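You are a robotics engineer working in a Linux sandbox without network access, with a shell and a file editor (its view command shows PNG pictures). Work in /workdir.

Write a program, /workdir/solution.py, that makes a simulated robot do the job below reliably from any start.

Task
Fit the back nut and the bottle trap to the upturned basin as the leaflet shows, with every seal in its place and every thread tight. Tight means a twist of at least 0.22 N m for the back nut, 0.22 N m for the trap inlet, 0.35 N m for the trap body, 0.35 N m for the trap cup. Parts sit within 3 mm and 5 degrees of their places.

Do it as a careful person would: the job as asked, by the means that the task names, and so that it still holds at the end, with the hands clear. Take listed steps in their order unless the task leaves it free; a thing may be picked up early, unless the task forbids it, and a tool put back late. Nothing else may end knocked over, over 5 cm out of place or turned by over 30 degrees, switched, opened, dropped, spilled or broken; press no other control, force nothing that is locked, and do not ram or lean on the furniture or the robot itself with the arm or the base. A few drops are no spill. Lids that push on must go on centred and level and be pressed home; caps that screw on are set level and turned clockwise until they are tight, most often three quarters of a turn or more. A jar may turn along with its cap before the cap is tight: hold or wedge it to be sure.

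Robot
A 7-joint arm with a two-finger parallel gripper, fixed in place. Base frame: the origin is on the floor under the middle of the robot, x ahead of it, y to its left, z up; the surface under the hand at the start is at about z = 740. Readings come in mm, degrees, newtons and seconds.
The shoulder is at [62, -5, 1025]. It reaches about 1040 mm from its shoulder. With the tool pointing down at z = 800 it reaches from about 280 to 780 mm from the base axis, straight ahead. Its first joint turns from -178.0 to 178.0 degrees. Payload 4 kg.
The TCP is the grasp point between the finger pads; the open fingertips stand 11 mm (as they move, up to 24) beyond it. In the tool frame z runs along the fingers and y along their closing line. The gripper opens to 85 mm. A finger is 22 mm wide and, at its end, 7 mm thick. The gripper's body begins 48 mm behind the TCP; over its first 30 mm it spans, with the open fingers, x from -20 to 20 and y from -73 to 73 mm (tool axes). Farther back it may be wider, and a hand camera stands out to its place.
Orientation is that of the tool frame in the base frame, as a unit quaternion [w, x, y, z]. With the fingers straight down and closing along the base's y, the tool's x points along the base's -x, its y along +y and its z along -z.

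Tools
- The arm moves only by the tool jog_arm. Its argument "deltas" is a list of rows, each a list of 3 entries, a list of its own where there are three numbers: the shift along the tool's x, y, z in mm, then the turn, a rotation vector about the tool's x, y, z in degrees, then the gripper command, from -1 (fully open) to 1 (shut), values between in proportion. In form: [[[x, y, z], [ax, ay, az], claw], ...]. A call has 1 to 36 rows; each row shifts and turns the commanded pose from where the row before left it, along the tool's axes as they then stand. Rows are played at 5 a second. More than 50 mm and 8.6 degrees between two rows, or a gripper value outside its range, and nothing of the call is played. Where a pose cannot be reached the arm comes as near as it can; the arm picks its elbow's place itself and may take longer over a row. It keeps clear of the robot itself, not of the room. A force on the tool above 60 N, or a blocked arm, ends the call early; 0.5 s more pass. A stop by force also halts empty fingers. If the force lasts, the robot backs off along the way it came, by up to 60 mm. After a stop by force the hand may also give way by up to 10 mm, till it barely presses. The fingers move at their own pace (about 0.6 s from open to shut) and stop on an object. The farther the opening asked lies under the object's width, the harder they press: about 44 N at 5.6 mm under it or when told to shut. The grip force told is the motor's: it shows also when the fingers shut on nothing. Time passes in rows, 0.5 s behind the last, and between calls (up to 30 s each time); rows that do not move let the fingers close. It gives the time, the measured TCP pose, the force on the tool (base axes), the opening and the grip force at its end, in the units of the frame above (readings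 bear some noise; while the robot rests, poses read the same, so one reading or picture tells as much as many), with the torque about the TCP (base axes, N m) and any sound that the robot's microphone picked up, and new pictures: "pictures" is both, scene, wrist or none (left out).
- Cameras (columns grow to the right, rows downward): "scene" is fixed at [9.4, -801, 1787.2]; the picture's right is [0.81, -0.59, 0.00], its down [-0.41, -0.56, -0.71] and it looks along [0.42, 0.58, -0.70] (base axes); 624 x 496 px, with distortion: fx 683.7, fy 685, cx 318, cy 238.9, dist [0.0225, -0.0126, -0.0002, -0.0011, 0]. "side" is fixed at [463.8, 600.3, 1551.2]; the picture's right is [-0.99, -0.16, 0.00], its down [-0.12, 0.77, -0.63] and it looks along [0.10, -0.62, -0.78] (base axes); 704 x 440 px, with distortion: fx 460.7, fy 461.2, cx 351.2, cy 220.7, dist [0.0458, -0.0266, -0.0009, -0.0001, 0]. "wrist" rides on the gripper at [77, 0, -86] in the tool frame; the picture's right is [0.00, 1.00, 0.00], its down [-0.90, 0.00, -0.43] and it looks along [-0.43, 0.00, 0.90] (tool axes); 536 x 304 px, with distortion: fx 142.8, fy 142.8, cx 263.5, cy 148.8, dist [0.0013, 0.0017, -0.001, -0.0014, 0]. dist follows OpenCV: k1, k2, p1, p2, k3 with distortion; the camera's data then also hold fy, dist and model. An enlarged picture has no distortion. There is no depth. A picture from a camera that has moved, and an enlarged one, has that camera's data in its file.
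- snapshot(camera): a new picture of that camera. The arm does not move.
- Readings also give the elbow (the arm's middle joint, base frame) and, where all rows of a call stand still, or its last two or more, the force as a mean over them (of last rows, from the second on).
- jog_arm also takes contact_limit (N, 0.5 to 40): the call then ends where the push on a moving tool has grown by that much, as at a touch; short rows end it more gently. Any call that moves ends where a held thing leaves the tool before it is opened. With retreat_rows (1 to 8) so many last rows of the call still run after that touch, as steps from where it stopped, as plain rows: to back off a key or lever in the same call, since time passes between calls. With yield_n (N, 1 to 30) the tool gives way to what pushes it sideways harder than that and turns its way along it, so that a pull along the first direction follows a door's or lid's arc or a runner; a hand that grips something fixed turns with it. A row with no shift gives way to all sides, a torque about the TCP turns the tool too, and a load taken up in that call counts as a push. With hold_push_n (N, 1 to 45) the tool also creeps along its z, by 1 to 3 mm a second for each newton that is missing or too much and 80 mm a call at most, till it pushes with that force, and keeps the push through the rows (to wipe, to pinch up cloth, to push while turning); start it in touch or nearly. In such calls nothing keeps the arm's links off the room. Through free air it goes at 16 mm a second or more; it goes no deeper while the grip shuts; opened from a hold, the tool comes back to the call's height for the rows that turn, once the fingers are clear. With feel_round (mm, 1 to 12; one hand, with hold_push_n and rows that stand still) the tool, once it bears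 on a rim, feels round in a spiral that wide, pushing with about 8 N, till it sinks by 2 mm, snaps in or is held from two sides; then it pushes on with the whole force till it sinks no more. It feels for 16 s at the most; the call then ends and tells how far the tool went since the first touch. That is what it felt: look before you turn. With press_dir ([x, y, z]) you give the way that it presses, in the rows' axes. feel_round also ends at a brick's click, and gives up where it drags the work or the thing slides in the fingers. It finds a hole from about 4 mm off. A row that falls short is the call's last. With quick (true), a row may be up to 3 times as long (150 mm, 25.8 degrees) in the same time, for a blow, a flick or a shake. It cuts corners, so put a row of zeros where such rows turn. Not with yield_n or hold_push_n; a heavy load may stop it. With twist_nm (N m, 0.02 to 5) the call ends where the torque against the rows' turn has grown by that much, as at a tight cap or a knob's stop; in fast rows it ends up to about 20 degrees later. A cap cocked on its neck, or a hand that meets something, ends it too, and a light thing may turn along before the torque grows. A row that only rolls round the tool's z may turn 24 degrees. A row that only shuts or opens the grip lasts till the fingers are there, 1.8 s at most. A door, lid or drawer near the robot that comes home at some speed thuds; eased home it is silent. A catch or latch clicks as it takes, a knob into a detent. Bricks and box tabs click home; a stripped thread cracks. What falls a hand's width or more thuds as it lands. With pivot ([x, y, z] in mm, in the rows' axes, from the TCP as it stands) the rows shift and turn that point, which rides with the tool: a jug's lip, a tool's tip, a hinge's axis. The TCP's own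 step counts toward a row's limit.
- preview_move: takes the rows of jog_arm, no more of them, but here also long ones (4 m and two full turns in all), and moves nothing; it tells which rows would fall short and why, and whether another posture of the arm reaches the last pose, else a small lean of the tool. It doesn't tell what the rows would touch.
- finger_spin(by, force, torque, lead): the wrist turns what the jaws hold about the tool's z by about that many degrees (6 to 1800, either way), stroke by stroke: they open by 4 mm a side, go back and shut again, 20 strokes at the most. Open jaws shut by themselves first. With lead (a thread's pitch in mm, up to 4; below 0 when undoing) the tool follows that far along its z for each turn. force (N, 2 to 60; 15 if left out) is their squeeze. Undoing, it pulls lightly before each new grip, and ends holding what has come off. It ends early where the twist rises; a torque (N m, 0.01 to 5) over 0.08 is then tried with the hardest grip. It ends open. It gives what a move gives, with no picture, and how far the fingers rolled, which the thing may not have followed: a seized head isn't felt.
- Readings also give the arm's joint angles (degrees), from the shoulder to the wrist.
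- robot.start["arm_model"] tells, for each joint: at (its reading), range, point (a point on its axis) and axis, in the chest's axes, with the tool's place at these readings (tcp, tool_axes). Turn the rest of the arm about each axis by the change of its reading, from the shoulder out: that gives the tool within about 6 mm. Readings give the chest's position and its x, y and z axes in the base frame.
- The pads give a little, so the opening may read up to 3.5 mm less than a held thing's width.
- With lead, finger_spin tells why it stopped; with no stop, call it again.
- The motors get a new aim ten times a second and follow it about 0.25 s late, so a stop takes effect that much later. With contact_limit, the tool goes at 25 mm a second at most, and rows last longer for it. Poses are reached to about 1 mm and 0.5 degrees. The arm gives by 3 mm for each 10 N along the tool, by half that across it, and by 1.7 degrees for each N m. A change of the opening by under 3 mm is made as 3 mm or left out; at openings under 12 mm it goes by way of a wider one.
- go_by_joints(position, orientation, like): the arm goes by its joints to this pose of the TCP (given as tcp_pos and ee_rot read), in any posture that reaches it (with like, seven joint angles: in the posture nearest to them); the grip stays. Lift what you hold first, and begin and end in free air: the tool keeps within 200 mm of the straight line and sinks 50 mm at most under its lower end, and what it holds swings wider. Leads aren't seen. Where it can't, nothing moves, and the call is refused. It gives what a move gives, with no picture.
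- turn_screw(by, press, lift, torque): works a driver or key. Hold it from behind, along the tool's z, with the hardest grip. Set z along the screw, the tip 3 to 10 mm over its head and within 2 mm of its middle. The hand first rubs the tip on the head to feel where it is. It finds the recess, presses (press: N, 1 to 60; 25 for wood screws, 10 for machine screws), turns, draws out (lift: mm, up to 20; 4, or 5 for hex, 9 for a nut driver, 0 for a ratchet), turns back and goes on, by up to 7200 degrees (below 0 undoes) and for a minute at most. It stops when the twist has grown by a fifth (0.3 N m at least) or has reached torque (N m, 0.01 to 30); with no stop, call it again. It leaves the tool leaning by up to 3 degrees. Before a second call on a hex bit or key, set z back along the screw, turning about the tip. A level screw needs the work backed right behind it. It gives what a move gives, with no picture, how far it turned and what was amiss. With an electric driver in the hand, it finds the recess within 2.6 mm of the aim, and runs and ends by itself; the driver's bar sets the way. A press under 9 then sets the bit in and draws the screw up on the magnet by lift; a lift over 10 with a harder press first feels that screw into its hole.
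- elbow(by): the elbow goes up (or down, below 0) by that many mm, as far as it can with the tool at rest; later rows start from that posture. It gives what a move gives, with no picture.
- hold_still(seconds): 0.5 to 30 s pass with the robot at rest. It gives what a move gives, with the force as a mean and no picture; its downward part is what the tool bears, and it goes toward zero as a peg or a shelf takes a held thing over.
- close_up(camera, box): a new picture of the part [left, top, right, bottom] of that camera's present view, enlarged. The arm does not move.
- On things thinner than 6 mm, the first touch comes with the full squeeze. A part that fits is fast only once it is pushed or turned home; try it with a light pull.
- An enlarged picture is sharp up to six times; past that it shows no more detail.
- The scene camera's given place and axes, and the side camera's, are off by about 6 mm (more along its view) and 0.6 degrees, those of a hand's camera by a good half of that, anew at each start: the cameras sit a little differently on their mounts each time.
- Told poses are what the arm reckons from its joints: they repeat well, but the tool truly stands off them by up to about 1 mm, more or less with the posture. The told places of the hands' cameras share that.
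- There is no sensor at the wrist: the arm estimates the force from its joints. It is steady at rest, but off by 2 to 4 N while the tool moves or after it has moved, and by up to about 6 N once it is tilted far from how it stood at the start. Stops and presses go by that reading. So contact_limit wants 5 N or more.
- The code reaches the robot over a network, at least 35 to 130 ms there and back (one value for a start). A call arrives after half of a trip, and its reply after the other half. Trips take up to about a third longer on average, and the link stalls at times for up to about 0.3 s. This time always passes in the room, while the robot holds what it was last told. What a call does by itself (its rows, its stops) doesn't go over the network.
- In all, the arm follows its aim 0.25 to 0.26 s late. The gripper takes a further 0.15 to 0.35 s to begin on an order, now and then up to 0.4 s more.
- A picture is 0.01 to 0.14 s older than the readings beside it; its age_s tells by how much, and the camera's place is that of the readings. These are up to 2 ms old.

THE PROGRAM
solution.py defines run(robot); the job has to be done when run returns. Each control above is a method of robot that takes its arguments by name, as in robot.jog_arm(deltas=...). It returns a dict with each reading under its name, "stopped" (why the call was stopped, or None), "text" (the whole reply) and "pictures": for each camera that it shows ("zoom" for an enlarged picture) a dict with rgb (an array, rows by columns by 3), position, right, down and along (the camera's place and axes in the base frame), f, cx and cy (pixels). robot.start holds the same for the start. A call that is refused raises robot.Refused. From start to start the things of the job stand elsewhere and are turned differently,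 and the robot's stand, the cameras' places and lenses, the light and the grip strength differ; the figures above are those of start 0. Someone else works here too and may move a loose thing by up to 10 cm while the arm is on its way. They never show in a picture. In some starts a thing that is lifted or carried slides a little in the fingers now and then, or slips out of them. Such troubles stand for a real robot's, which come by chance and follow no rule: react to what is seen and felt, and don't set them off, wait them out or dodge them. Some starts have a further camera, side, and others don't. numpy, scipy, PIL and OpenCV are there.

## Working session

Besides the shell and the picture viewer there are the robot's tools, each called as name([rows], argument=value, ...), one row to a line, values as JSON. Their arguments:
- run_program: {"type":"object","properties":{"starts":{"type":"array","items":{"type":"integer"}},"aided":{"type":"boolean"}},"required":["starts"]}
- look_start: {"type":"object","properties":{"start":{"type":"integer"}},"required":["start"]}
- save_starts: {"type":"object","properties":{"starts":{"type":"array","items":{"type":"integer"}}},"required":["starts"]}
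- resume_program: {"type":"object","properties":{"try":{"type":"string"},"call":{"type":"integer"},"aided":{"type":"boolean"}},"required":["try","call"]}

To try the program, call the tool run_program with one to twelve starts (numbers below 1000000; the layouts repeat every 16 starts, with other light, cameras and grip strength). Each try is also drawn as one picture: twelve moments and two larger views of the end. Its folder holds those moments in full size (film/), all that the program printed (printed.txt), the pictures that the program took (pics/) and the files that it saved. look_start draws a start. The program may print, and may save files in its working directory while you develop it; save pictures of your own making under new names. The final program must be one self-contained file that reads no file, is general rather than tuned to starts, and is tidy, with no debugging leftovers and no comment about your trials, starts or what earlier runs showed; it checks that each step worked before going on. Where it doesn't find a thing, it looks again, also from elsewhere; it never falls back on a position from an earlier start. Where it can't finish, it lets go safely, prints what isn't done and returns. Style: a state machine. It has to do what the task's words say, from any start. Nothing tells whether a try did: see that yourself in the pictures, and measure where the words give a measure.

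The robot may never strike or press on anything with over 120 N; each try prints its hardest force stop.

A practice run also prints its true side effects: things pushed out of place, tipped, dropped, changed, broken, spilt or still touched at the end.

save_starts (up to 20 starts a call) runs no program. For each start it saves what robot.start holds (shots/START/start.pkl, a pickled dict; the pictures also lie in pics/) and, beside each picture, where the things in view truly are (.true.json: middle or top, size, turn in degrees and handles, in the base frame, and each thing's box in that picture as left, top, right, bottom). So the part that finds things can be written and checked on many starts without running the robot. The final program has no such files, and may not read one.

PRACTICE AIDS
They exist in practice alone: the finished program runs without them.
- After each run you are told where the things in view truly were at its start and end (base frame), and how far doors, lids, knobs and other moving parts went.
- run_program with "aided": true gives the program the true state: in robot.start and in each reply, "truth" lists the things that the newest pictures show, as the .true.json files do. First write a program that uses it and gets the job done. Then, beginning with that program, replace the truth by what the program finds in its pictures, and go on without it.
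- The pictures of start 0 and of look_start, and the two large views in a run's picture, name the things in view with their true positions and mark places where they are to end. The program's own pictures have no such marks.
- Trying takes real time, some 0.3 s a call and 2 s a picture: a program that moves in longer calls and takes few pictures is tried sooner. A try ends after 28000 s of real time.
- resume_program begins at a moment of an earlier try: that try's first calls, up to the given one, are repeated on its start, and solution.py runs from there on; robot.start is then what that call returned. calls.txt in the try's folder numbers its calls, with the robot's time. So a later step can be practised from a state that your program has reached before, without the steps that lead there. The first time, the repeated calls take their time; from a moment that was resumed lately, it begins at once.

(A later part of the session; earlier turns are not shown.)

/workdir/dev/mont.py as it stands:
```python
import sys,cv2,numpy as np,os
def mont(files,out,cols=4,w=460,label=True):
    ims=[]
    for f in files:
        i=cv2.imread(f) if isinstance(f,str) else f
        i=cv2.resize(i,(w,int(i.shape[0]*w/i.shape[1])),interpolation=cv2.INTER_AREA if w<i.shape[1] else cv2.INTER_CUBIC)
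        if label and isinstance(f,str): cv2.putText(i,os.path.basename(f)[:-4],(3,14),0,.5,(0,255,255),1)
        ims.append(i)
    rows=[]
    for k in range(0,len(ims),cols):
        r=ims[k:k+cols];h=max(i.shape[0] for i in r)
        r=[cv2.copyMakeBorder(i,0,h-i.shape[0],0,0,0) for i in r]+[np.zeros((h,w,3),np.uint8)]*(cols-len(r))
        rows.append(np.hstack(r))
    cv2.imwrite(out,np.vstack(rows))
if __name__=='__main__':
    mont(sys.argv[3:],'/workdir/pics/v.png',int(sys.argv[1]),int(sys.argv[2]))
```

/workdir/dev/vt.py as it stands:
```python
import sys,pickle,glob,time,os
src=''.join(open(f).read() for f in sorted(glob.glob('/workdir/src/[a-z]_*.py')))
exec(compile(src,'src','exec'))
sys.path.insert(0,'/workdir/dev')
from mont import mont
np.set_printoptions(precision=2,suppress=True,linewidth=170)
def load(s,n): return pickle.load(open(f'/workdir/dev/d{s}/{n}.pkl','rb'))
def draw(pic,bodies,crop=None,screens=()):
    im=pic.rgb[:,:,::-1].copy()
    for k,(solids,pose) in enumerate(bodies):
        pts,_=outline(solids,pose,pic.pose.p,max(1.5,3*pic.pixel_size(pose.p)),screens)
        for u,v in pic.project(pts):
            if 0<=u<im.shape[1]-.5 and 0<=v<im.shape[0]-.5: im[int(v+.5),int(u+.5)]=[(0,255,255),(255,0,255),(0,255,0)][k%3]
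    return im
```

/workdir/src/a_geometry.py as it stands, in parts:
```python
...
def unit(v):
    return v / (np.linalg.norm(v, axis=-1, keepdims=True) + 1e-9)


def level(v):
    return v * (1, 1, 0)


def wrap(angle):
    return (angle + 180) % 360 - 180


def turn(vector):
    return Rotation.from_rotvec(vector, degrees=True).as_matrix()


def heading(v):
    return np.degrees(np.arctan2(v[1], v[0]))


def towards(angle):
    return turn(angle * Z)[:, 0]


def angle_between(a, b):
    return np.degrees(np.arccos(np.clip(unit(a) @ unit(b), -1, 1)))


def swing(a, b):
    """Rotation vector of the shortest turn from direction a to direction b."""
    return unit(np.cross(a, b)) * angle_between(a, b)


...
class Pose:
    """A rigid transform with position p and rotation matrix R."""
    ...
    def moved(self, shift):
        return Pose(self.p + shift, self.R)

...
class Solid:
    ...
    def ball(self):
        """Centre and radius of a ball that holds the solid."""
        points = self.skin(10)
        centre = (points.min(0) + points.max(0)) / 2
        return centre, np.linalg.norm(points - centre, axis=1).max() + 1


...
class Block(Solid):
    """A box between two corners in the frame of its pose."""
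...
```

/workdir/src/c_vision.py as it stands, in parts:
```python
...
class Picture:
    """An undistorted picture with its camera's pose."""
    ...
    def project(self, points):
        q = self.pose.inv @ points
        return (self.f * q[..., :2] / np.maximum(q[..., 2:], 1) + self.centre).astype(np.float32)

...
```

View /workdir/pics/v.png

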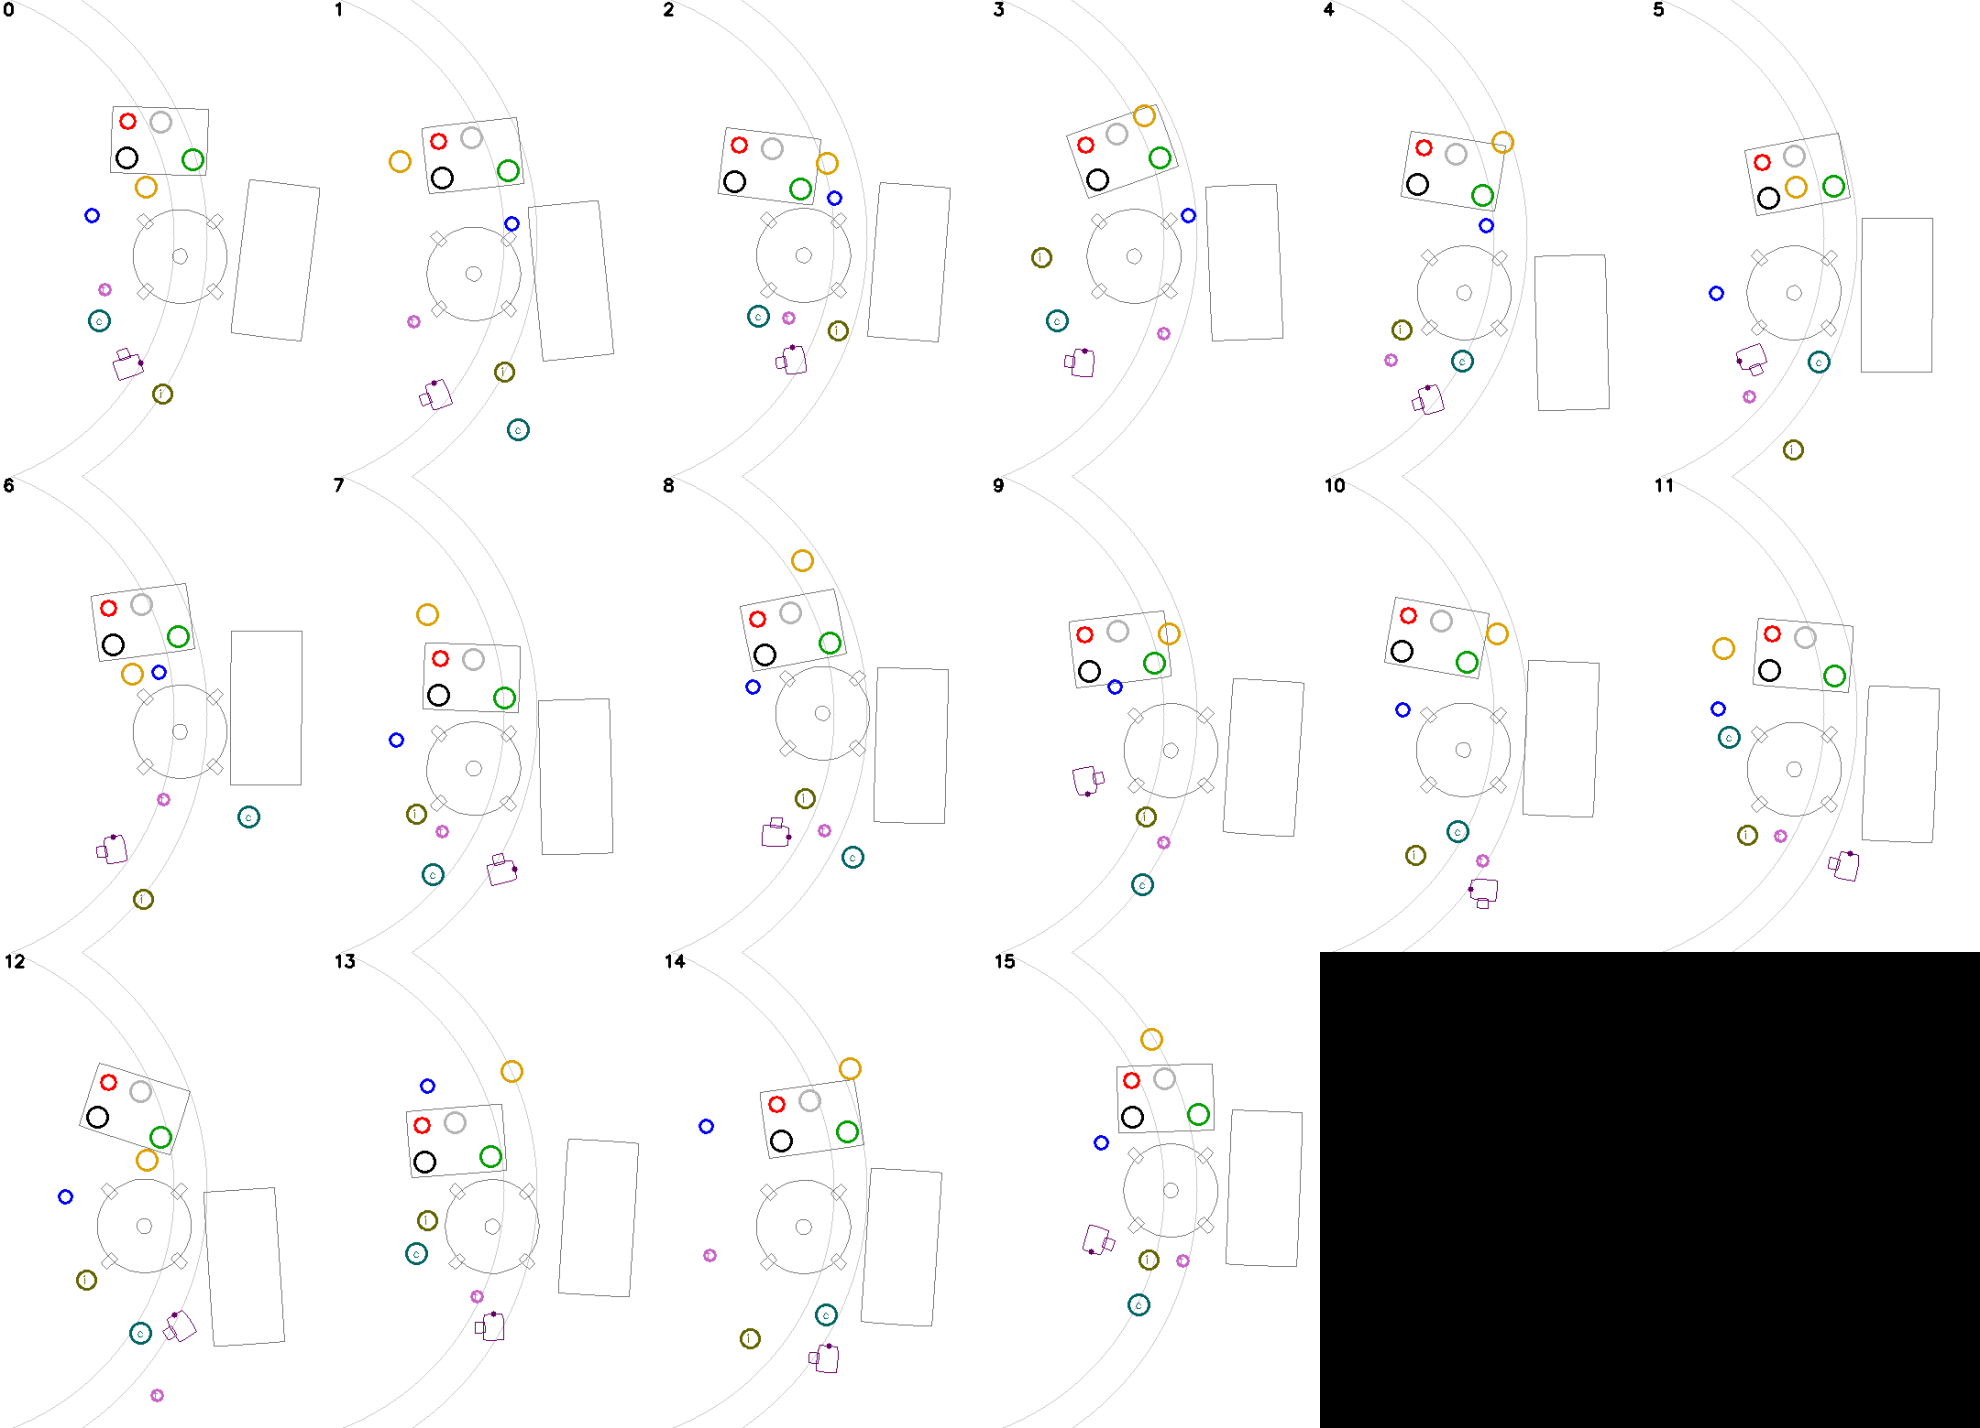

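```bash
cd /workdir; python3 - <<'EOF'
import pickle,glob,numpy as np
np.set_printoptions(precision=2,suppress=True,linewidth=170)
for k,f in enumerate(sorted(glob.glob('shots/*/start.pkl'))[:32:3]):
    d=pickle.load(open(f,'rb'))
    if k==0:
        print(d.keys()); print(d['arm_model']); print({a:(b if a!='rgb' else b.shape) for a,b in d['pictures']['wrist'].items()})
    w=d['pictures']['wrist']
    print(f,d['chest position'],d['chest axes'][0],d['tcp_pos'],d['joint angles'],round(w['f'],1),round(w['cx'],1),round(w['cy'],1),w['rgb'].shape, np.array(w['position'])-d['tcp_pos'])
EOF
grep -h "spin" runs/02[0-3]*/printed.txt | head -8 | cut -c1-520; grep -h -i "left the tool\|thud" runs/*/printed.txt | head -4 | cut -c1-500; head -5 runs/023_start3/calls.txt | cut -c1-300
```

```text
dict_keys(['stopped', 'text', 'clock', 'tcp_pos', 'ee_rot', 'contact_force', 'moment', 'grip_width', 'grip_force', 'joint angles', 'elbow', 'chest position', 'chest axes', 'pictures', 'arm_model'])
{'at': [27.12, 13.5, -10.56, 76.94, 2.45, 89.76, 142.58], 'range': [[-175.0, 175.0], [-126.0, 126.0], [-175.0, 175.0], [2.0, 145.0], [-175.0, 175.0], [-117.0, 117.0], [-175.0, 175.0]], 'point': [[60.0, 0.0, -128.4], [62.4, -4.8, 0.0], [109.1, 11.9, 204.6], [148.9, 39.4, 409.4], [310.6, 171.1, 408.8], [394.7, 235.5, 408.4], [394.6, 235.7, 241.0]], 'axis': [[0.0, 0.0, 1.0], [-0.4558, 0.8901, 0.0], [-0.2078, -0.1064, -0.9724], [-0.6068, 0.7937, 0.0428], [-0.7944, -0.6074, 0.004], [-0.6074, 0.7944, 0.0001], [-0.0001, -0.0002, 1.0]], 'slides': [False, False, False, False, False, False, False], 'tcp': [394.6, 235.7, 98.9], 'tool_axes': [[-1.0, 0.0003, -0.0001], [0.0003, 1.0, 0.0002], [0.0001, 0.0002, -1.0]]}
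{'position': array([ 317.1,  235.3, 1210.4]), 'right': array([ 0.,  1., -0.]), 'down': array([0.9 , 0.  , 0.43]), 'along': array([ 0.43, -0.  , -0.9 ]), 'f': 142.8, 'cx': 263.5, 'cy': 148.8, 'fy': 142.8, 'dist': array([ 0.,  0., -0., -0.,  0.]), 'model': 'radial', 'age_s': 0.041, 'rgb': (304, 536, 3)}
shots/0/start.pkl [-0.2, -0.0, 1024.8] [1.0, 0.0004, 0.0] [394.5, 235.7, 1123.7] [27.1, 13.5, -10.6, 76.9, 2.4, 89.8, 142.6] 142.8 263.5 148.8 (304, 536, 3) [-77.4  -0.4  86.7]
shots/11/start.pkl [-0.1, 0.1, 1024.7] [1.0, 0.0004, 0.0] [479.7, -255.8, 1028.5] [-14.2, 26.9, 28.2, 77.0, -12.6, 79.0, -137.7] 142.8 263.5 148.8 (304, 536, 3) [-77.1  -1.2  86.3]
shots/14/start.pkl [-0.2, -0.1, 1024.7] [1.0, 0.0004, 0.0] [326.1, -324.0, 1036.9] [-50.3, 16.0, 0.7, 89.3, -0.2, 74.7, -128.9] 142.8 263.5 148.8 (304, 536, 3) [-77.3  -1.   86. ]
shots/17/start.pkl [0.0, -0.0, 1024.7] [1.0, 0.0, 0.0] [444.1, 313.1, 1040.9] [35.9, 26.4, -5.1, 73.2, 2.3, 80.5, 139.1] 142.8 263.5 148.8 (304, 536, 3) [-75.9   0.   86. ]
shots/2/start.pkl [0.1, -0.0, 1024.8] [1.0, 0.0004, 0.0] [333.5, 258.0, 1097.2] [37.8, 8.9, -6.4, 87.3, 1.0, 83.8, 135.9] 142.8 263.5 148.8 (304, 536, 3) [-77.1   0.5  86.6]
shots/22/start.pkl [-0.1, -0.1, 1024.7] [1.0, 0.0004, 0.0] [297.9, 229.7, 1132.1] [42.6, 2.3, -1.3, 88.4, 0.1, 89.3, 136.2] 142.8 263.5 148.8 (304, 536, 3) [-76.5   0.8  86.4]
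shots/25/start.pkl [-0.0, 0.2, 1024.9] [1.0, 0.0004, 0.0] [377.2, -263.8, 1095.3] [-29.4, 13.5, 13.9, 82.1, -3.2, 84.7, -136.7] 142.8 263.5 148.8 (304, 536, 3) [-76.4  -0.7  86.4]
shots/28/start.pkl [-0.0, 0.1, 1024.9] [1.0, 0.0, 0.0] [432.8, -73.2, 1074.9] [21.8, 10.6, 40.5, 91.5, -6.9, 80.4, -160.6] 142.8 263.5 148.8 (304, 536, 3) [-76.6  -0.7  86.3]
shots/30/start.pkl [-0.2, -0.0, 1024.7] [1.0, 0.0, 0.0] [426.3, 172.8, 1105.0] [-6.0, 17.0, -43.2, 80.3, 11.6, 87.2, 143.5] 142.8 263.5 148.8 (304, 536, 3) [-76.4   0.4  86.3]
shots/5/start.pkl [0.0, -0.1, 1024.8] [1.0, 0.0, 0.0] [237.0, -292.1, 1131.9] [-56.5, 3.7, 2.7, 86.9, -0.1, 89.5, -120.8] 142.8 263.5 148.8 (304, 536, 3) [-75.9   0.6  86.1]
shots/8/start.pkl [-0.1, -0.0, 1024.8] [1.0, 0.0004, 0.0] [446.8, -309.6, 1062.7] [-26.7, 26.0, 20.3, 70.7, -8.7, 84.6, -134.0] 142.8 263.5 148.8 (304, 536, 3) [-77.    0.7  86.4]
#157 spin | p[617.3, -49.6, 930.6] | F[0.3, -0.3, -1.2] | M[0.09, 0.02, 0.14] | w0.0 | g23.2 | fingers rolled: 0.0 | strokes: 0 | stopped: the jaws are shut, and hold nothing | q7 -49.0
#159 spin | p[617.3, -49.6, 930.6] | F[0.3, -0.3, -1.1] | M[0.08, 0.01, 0.13] | w0.0 | g23.5 | fingers rolled: 0.0 | strokes: 0 | stopped: the jaws are shut, and hold nothing | q7 -49.0
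#161 spin | p[617.3, -49.6, 930.6] | F[0.1, -0.2, -1.1] | M[0.07, 0.0, 0.14] | w0.0 | g23.3 | fingers rolled: 0.0 | strokes: 0 | stopped: the jaws are shut, and hold nothing | q7 -49.0
#163 spin | p[617.2, -49.6, 930.6] | F[0.2, -0.4, -1.1] | M[0.09, 0.0, 0.14] | w0.0 | g23.3 | fingers rolled: 0.0 | strokes: 0 | stopped: the jaws are shut, and hold nothing | q7 -49.0
#211 spin | p[618.6, -48.9, 875.6] | F[0.2, 0.6, -2.0] | M[-0.08, 0.0, -0.01] | w79.6 | g0.0 | stops so far: 2, the hardest at 74 N | fingers rolled: 830.0 | strokes: 6 | q7 -157.1
#213 spin | p[616.8, -49.6, 880.0] | F[-2.1, 1.6, -0.6] | M[-0.3, -0.28, 0.05] | w71.1 | g0.0 | stops so far: 2, the hardest at 74 N | fingers rolled: 900.0 | strokes: 6 | q7 -157.6
#215 spin | p[620.9, -46.4, 884.8] | F[-2.0, -0.5, -1.0] | M[0.07, -0.18, 0.07] | w71.1 | g0.0 | stops so far: 2, the hardest at 74 N | fingers rolled: 900.0 | strokes: 6 | q7 -159.0
#217 spin | p[616.6, -47.0, 889.2] | F[0.9, -1.8, -0.8] | M[0.17, 0.14, 0.01] | w72.1 | g0.0 | stops so far: 2, the hardest at 74 N | fingers rolled: 900.0 | strokes: 6 | q7 -158.7
--   w=40 | clock: 109.4 | tcp_pos: [764.5, 65.1, 762.6] | contact_force: [1.0, -0.3, 0.9] | mean force: [-0.79, 2.88, 12.03] | moment: [0.02, 0.36, 0.03] | grip_width: 40.5 | grip_force: 0.0 | stopped in row 1: the held thing left the tool; the commanded pose is now the measured one | q7 80.9 | stopped stopped in row 1: the held thing left the tool; the commanded pose is now the measured one
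#142 lift | p[485.3, 255.1, 801.3] | F[-0.2, -1.9, -0.6] | M[0.23, -0.06, -0.02] | w23.1 | g0.0 | stopped in row 2: the held thing left the tool; the commanded pose is now the measured one | q7 39.4
#51   lifted | p[485.0, 255.2, 794.0] | F[-0.7, -0.6, -1.8] | M[0.16, -0.07, -0.04] | w39.4 | g0.0 | stopped in row 5: the held thing left the tool; the commanded pose is now the measured one | q7 50.8
#62   lifted | p[485.1, 254.7, 792.5] | F[0.3, -0.4, -1.9] | M[0.02, -0.01, -0.1] | w40.1 | g0.0 | stopped in row 5: the held thing left the tool; the commanded pose is now the measured one | q7 50.2
1 6.4 s go_by_joints
2 7.1 s jog_arm
3 8.3 s jog_arm
4 9.6 s jog_arm
5 10.9 s jog_arm
```

```bash
cd /workdir; grep -h "spin" runs/0[01]*/printed.txt runs/023*/printed.txt | grep -v "hold nothing" | sed 's/.*| g[0-9.]* |//' | cut -c1-260 | head -20; grep -h "stopped in" runs/*/printed.txt | sed 's/.*stopped in row [0-9]*: //' | cut -c1-90 | sed 's/| q7.*//' | sort | uniq -c | sort -rn | head; grep -h -i "short" runs/*/printed.txt | head -3 | cut -c1-500
```

```text
 fingers rolled: 720.0 | strokes: 6 | q7 -87.5
 fingers rolled: 154.0 | strokes: 4 | stopped: the twist at the wrist rose to the torque asked for | q7 -19.9
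 fingers rolled: 0.0 | strokes: 2 | stopped: the twist at the wrist rose to the torque asked for | q7 -19.7
 fingers rolled: 540.0 | strokes: 4 | q7 -29.9
 fingers rolled: 540.0 | strokes: 5 | q7 -24.0
 fingers rolled: 2.0 | strokes: 2 | stopped: the twist at the wrist rose to the torque asked for | q7 -29.9
 fingers rolled: 1030.0 | strokes: 6 | q7 -132.0
 fingers rolled: 47.0 | strokes: 3 | stopped: the twist at the wrist rose to the torque asked for | q7 -34.8
 fingers rolled: 820.0 | strokes: 6 | q7 -166.0
 fingers rolled: 71.0 | strokes: 3 | stopped: the twist at the wrist rose to the torque asked for | q7 -81.3
 fingers rolled: 884.0 | strokes: 7 | stopped: the twist at the wrist rose to the torque asked for | q7 -25.6
     25 TOUCH 
     15 the held thing left th
      8 the held thing left the tool; the commanded pose is now the measured one 
      5 the force on the tool changed by as much as was asked; the commanded pose now lies on the 
      1 the held thing left the tool; the commanded pose is now the measured one
      1 the held thing left th(762,0) z7.1 51.7/0.0/-1
      1 the held thing left th(762,0) z6.3 50.0/0.1/-1
      1 the held thing left th z4.8 47.6/0.0/-1(762,13) z6.0 47.6/0.0/-1 z6.8 47.6/0.0/-1(762,13) 
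      1 the force on the tool passed its limit at 60 N (the readings are from after the stop); the
would fall short: row 1 (row 1: joint 4 at its end (1 is at the shoulder); short by 237.0 mm and 0.0 degrees; no clear posture reaches the last pose from here)
{'stopped': None, 'text': 'would fall short: row 1 (row 1: joint 4 at its end (1 is at the shoulder); short by 28.0 mm and 0.0 degrees; no clear posture reaches the last pose from here; it does with the tool turned by [0.0, 14.0, -6.0] degrees about the base axes)', 'would fall short': 'row 1 (row 1: joint 4 at its end (1 is at the shoulder); short by 28.0 mm and 0.0 degrees; no clear posture reaches the last pose from here; it does with the tool turned by [0.0, 14.0, -6.0] degrees about the bas
#75 touch | p[763.9, 215.2, 791.2] | F[0.3, -1.2, 2.3] | M[0.18, 0.05, -0.03] | w16.1 | g0.1 | out of reach, approached as far as the arm can: row 6 (row 6: joint 4 at its end (1 is at the shoulder); short by 3.0 mm and 1.0 degrees) | q7 73.1
```

```bash
cd /workdir
cat > src/e_arm.py <<'EOF'


# ---------------------------------------------------------------- the arm

SHOULDER = np.array([60.0, 0.0, 1025.0])
UPPER_ARM, FOREARM, HAND = 420.8, 314.4, 309.5
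JOINT_LIMITS = np.array([175, 126, 175, 145, 175, 117, 175])
STRETCH = 727.0
OPEN = 85.0


class Trouble(Exception):
    """A step did not go as it was meant to."""


def tip(width):
    """How far the fingertips stand beyond the TCP at an opening."""
    return 11 + 57.15 * (np.sqrt(1 - ((width / 2 - 5.4) / 57.15) ** 2) - 0.76)


def hand_balls(width):
    """The hand at an opening as balls (x, y, z, radius) in the tool frame, all but the fingers with a margin."""
    finger = [(x, 3.5, 0, 0) for x in (-11, 0, 11)]
    finger += [(x, 3.5, -z, 3.5) for x in (-7.5, 0, 7.5) for z in np.arange(3.5, 39, 7)]
    finger += [(x, y, z, radius) for side, y, z, radius in ((6, 8, -42, 10), (9, 20, -54, 14)) for x in (-side, side)]
    fingers = [np.multiply(np.add(finger, (0, width / 2, tip(width), 0)), (1, side, 1, 1)) for side in (-1, 1)]
    body = [(0, y, -70, 26) for y in range(-54, 55, 18)] + [(0, 0, -z, 53) for z in range(115, 330, 30)]
    return np.vstack([*fingers, body, (0, 0, -175, 82), (50, 0, -95, 35), (76, 0, -95, 35)])


def finger_blocks(width):
    return tuple(Block((-11, y, tip(width) - 45), (11, y + 7, tip(width))) for y in (width / 2, -width / 2 - 7))


def hand(yaw, lean=(0, 0, 0)):
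    """The tool pointing down with its camera towards yaw, then leant by a level rotation vector."""
    return turn(lean) @ turn(yaw * Z) @ np.diag([1, -1, -1])


def yaw_and_lean(R):
    lean = swing(-Z, R[:, 2])
    return heading(turn(-lean) @ R[:, 0]), lean


def posture(pose):
    """Joint angles with the elbow up, and the places of the elbow and the wrist."""
    def about(a, b, axis):
        return np.degrees(np.arctan2(np.linalg.det([a, b, axis]), a @ b))

    wrist = pose.p - HAND * pose.axis
    span = min(np.linalg.norm(wrist - SHOULDER), UPPER_ARM + FOREARM - 0.1)
    bearing = heading(wrist - SHOULDER)
    pitch = angle_between(Z, wrist - SHOULDER) - np.degrees(
        np.arccos(np.clip((UPPER_ARM ** 2 + span ** 2 - FOREARM ** 2) / (2 * UPPER_ARM * span), -1, 1)))
    elbow = SHOULDER + UPPER_ARM * (np.cos(np.radians(pitch)) * Z + np.sin(np.radians(pitch)) * towards(bearing))
    forearm = unit(wrist - elbow)
    hinge = unit(np.cross(forearm, pose.axis))
    return np.array([bearing, pitch, 0, angle_between(elbow - SHOULDER, forearm), about(towards(bearing + 90), hinge, -forearm),
                     angle_between(forearm, pose.axis), about(-hinge, pose.R[:, 1], -pose.axis)]), elbow, wrist


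def stretch(pose):
    return np.linalg.norm(pose.p - HAND * pose.axis - SHOULDER)


def strain(pose, margin=12):
    """How awkward a pose is for the arm; infinite within margin degrees of a joint's end or of a straight wrist."""
    if stretch(pose) > STRETCH + (6 if margin < 6 else 0):
        return np.inf
    joints = posture(pose)[0]
    if (np.abs(joints) > JOINT_LIMITS - margin).any() or joints[5] < 10 + margin or abs(joints[4]) > 125 - margin:
        return np.inf
    return (((180 - pose.tilt) / 35) ** 2 + (joints[4] / 90) ** 4 + (joints[6] / 130) ** 4
            + (max(stretch(pose) - 690, 0) / 50) ** 2)


def within_reach(pose):
    """The pose, drawn level towards the shoulder if it is too far out."""
    offset = pose.p - HAND * pose.axis - SHOULDER
    excess = np.linalg.norm(level(offset)) - np.sqrt((STRETCH - 2) ** 2 - offset[2] ** 2)
    return pose.moved(-max(excess, 0) * unit(level(offset)))


def between(start, end, step=40.0):
    """Poses on the way from start to end; the wrist rolls the way round that its joint allows."""
    (yaw, lean), (last_yaw, last_lean) = yaw_and_lean(start.R), yaw_and_lean(end.R)
    roll = wrap(last_yaw - yaw)
    if abs(roll) > 8:
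        roll += 360 * round((posture(end)[0][6] - posture(start)[0][6] - roll) / 360)
    count = 1 + int(max(np.linalg.norm(end.p - start.p) / step, np.hypot(roll, np.linalg.norm(last_lean - lean)) / 7.5))
    return [Pose(start.p + share * (end.p - start.p), hand(yaw + share * roll, lean + share * (last_lean - lean)))
            for share in np.arange(1, count + 1) / count]


class Arm:
    """Moves the tool, works the gripper and takes pictures with the hand camera."""

    def __init__(self, robot):
        self.robot = robot
        self.opening = OPEN
        self.correction = Pose()
        self.read(robot.start)
        self.lens = Picture(robot.start['pictures']['wrist'])
        self.mount = self.pose.inv @ self.lens.pose

    def read(self, reply):
        self.pose = Pose(reply['tcp_pos'], Rotation.from_quat(np.roll(reply['ee_rot'], -1)).as_matrix())
        self.width = reply['grip_width']
        return reply

    def play(self, poses, **options):
        """Goes through closely spaced poses. Returns False if a touch ended the move early."""
        rows = []
        for step in (a.inv @ b for a, b in zip([self.pose, *poses], poses)):
            rows.append([step.p.tolist(), Rotation.from_matrix(step.R).as_rotvec(degrees=True).tolist(),
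                         float(1 - 2 * self.opening / OPEN)])
        for first in range(0, len(rows), 36):
            stopped = self.read(self.robot.jog_arm(deltas=rows[first:first + 36], **options))['stopped']
            if stopped and 'as much as was asked' in stopped:
                return False
            if stopped:
                raise Trouble(stopped)
        return True

    def move(self, *poses, step=40.0, **options):
        legs = zip([self.pose, *poses], poses)
        return self.play([pose for start, end in legs for pose in between(start, end, step)], **options)

    def settle(self, pose):
        """Takes out what is left of the way to a pose that the tool is close to."""
        for _ in range(3):
            if np.linalg.norm(pose.p - self.pose.p) < 0.45 and Rotation.from_matrix(pose.R @ self.pose.R.T).magnitude() < 0.005:
                break
            self.move(pose)

    def feel(self, pose, force=7):
        """Goes slowly towards a pose until it touches. Returns how far it fell short."""
        self.move(pose, step=3, contact_limit=force)
        return np.linalg.norm(pose.p - self.pose.p)

    def grip(self, opening):
        self.opening = min(opening, OPEN)
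        self.play([self.pose])

    def unwind(self, pose):
        """Goes by the joints to a pose in free air, with the elbow up."""
        self.read(self.robot.go_by_joints(position=pose.p.tolist(), like=posture(pose)[0].tolist(),
                                          orientation=np.roll(Rotation.from_matrix(pose.R).as_quat(), 1).tolist()))

    def spin(self, torque):
        """Screws on what is between the jaws. Returns the degrees turned and whether the torque was reached."""
        reply = self.read(self.robot.finger_spin(by=1440, force=20, torque=torque, lead=2.3))
        self.opening = min(self.width, OPEN)
        return abs(reply.get('fingers rolled', 0)), 'rose to the torque' in reply['text']

    def picture(self, point, radius):
        """An enlarged picture of a ball."""
        balls = (self.pose @ self.mount).inv @ point + radius * np.vstack([np.eye(3), -np.eye(3)])
        uv = self.lens.project(self.lens.pose @ balls)
        size = np.array(self.lens.rgb.shape[1::-1])
        low, high = np.clip(uv.min(0), 0, size - 20), np.clip(uv.max(0), 20, size)
        return self.close_up([*low, *high])

    def close_up(self, box):
        shot = self.robot.close_up(camera='wrist', box=[int(edge) for edge in box])['pictures']['zoom']
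        return Picture(shot, self.correction)
EOF
python3 - <<'EOF'
exec(open('/workdir/dev/vt.py').read())
d=pickle.load(open('/workdir/shots/0/start.pkl','rb'))
p=Pose(d['tcp_pos'],Rotation.from_quat(np.roll(d['ee_rot'],-1)).as_matrix()); print(posture(p), d['joint angles'], yaw_and_lean(p.R))
t=time.time()
for k in range(200): strain(p)
print((time.time()-t)/200)
t=time.time()
for k in range(200): turn(Z*3)
print((time.time()-t)/200)
t=time.time()
for k in range(200): np.cross(Z,X)
print((time.time()-t)/200)
print(len(hand_balls(30)))
EOF
```

```text
(array([ 35.17,  13.02,   0.  ,  77.3 ,   0.  ,  89.68, 144.83]), array([ 137.5 ,   54.61, 1434.98]), array([ 394.5,  235.7, 1433.2])) [27.1, 13.5, -10.6, 76.9, 2.4, 89.8, 142.6] (np.float64(180.0), array([ 0., -0.,  0.]))
0.0001587188243865967
6.1619281768798825e-06
1.8668174743652343e-05
68
```

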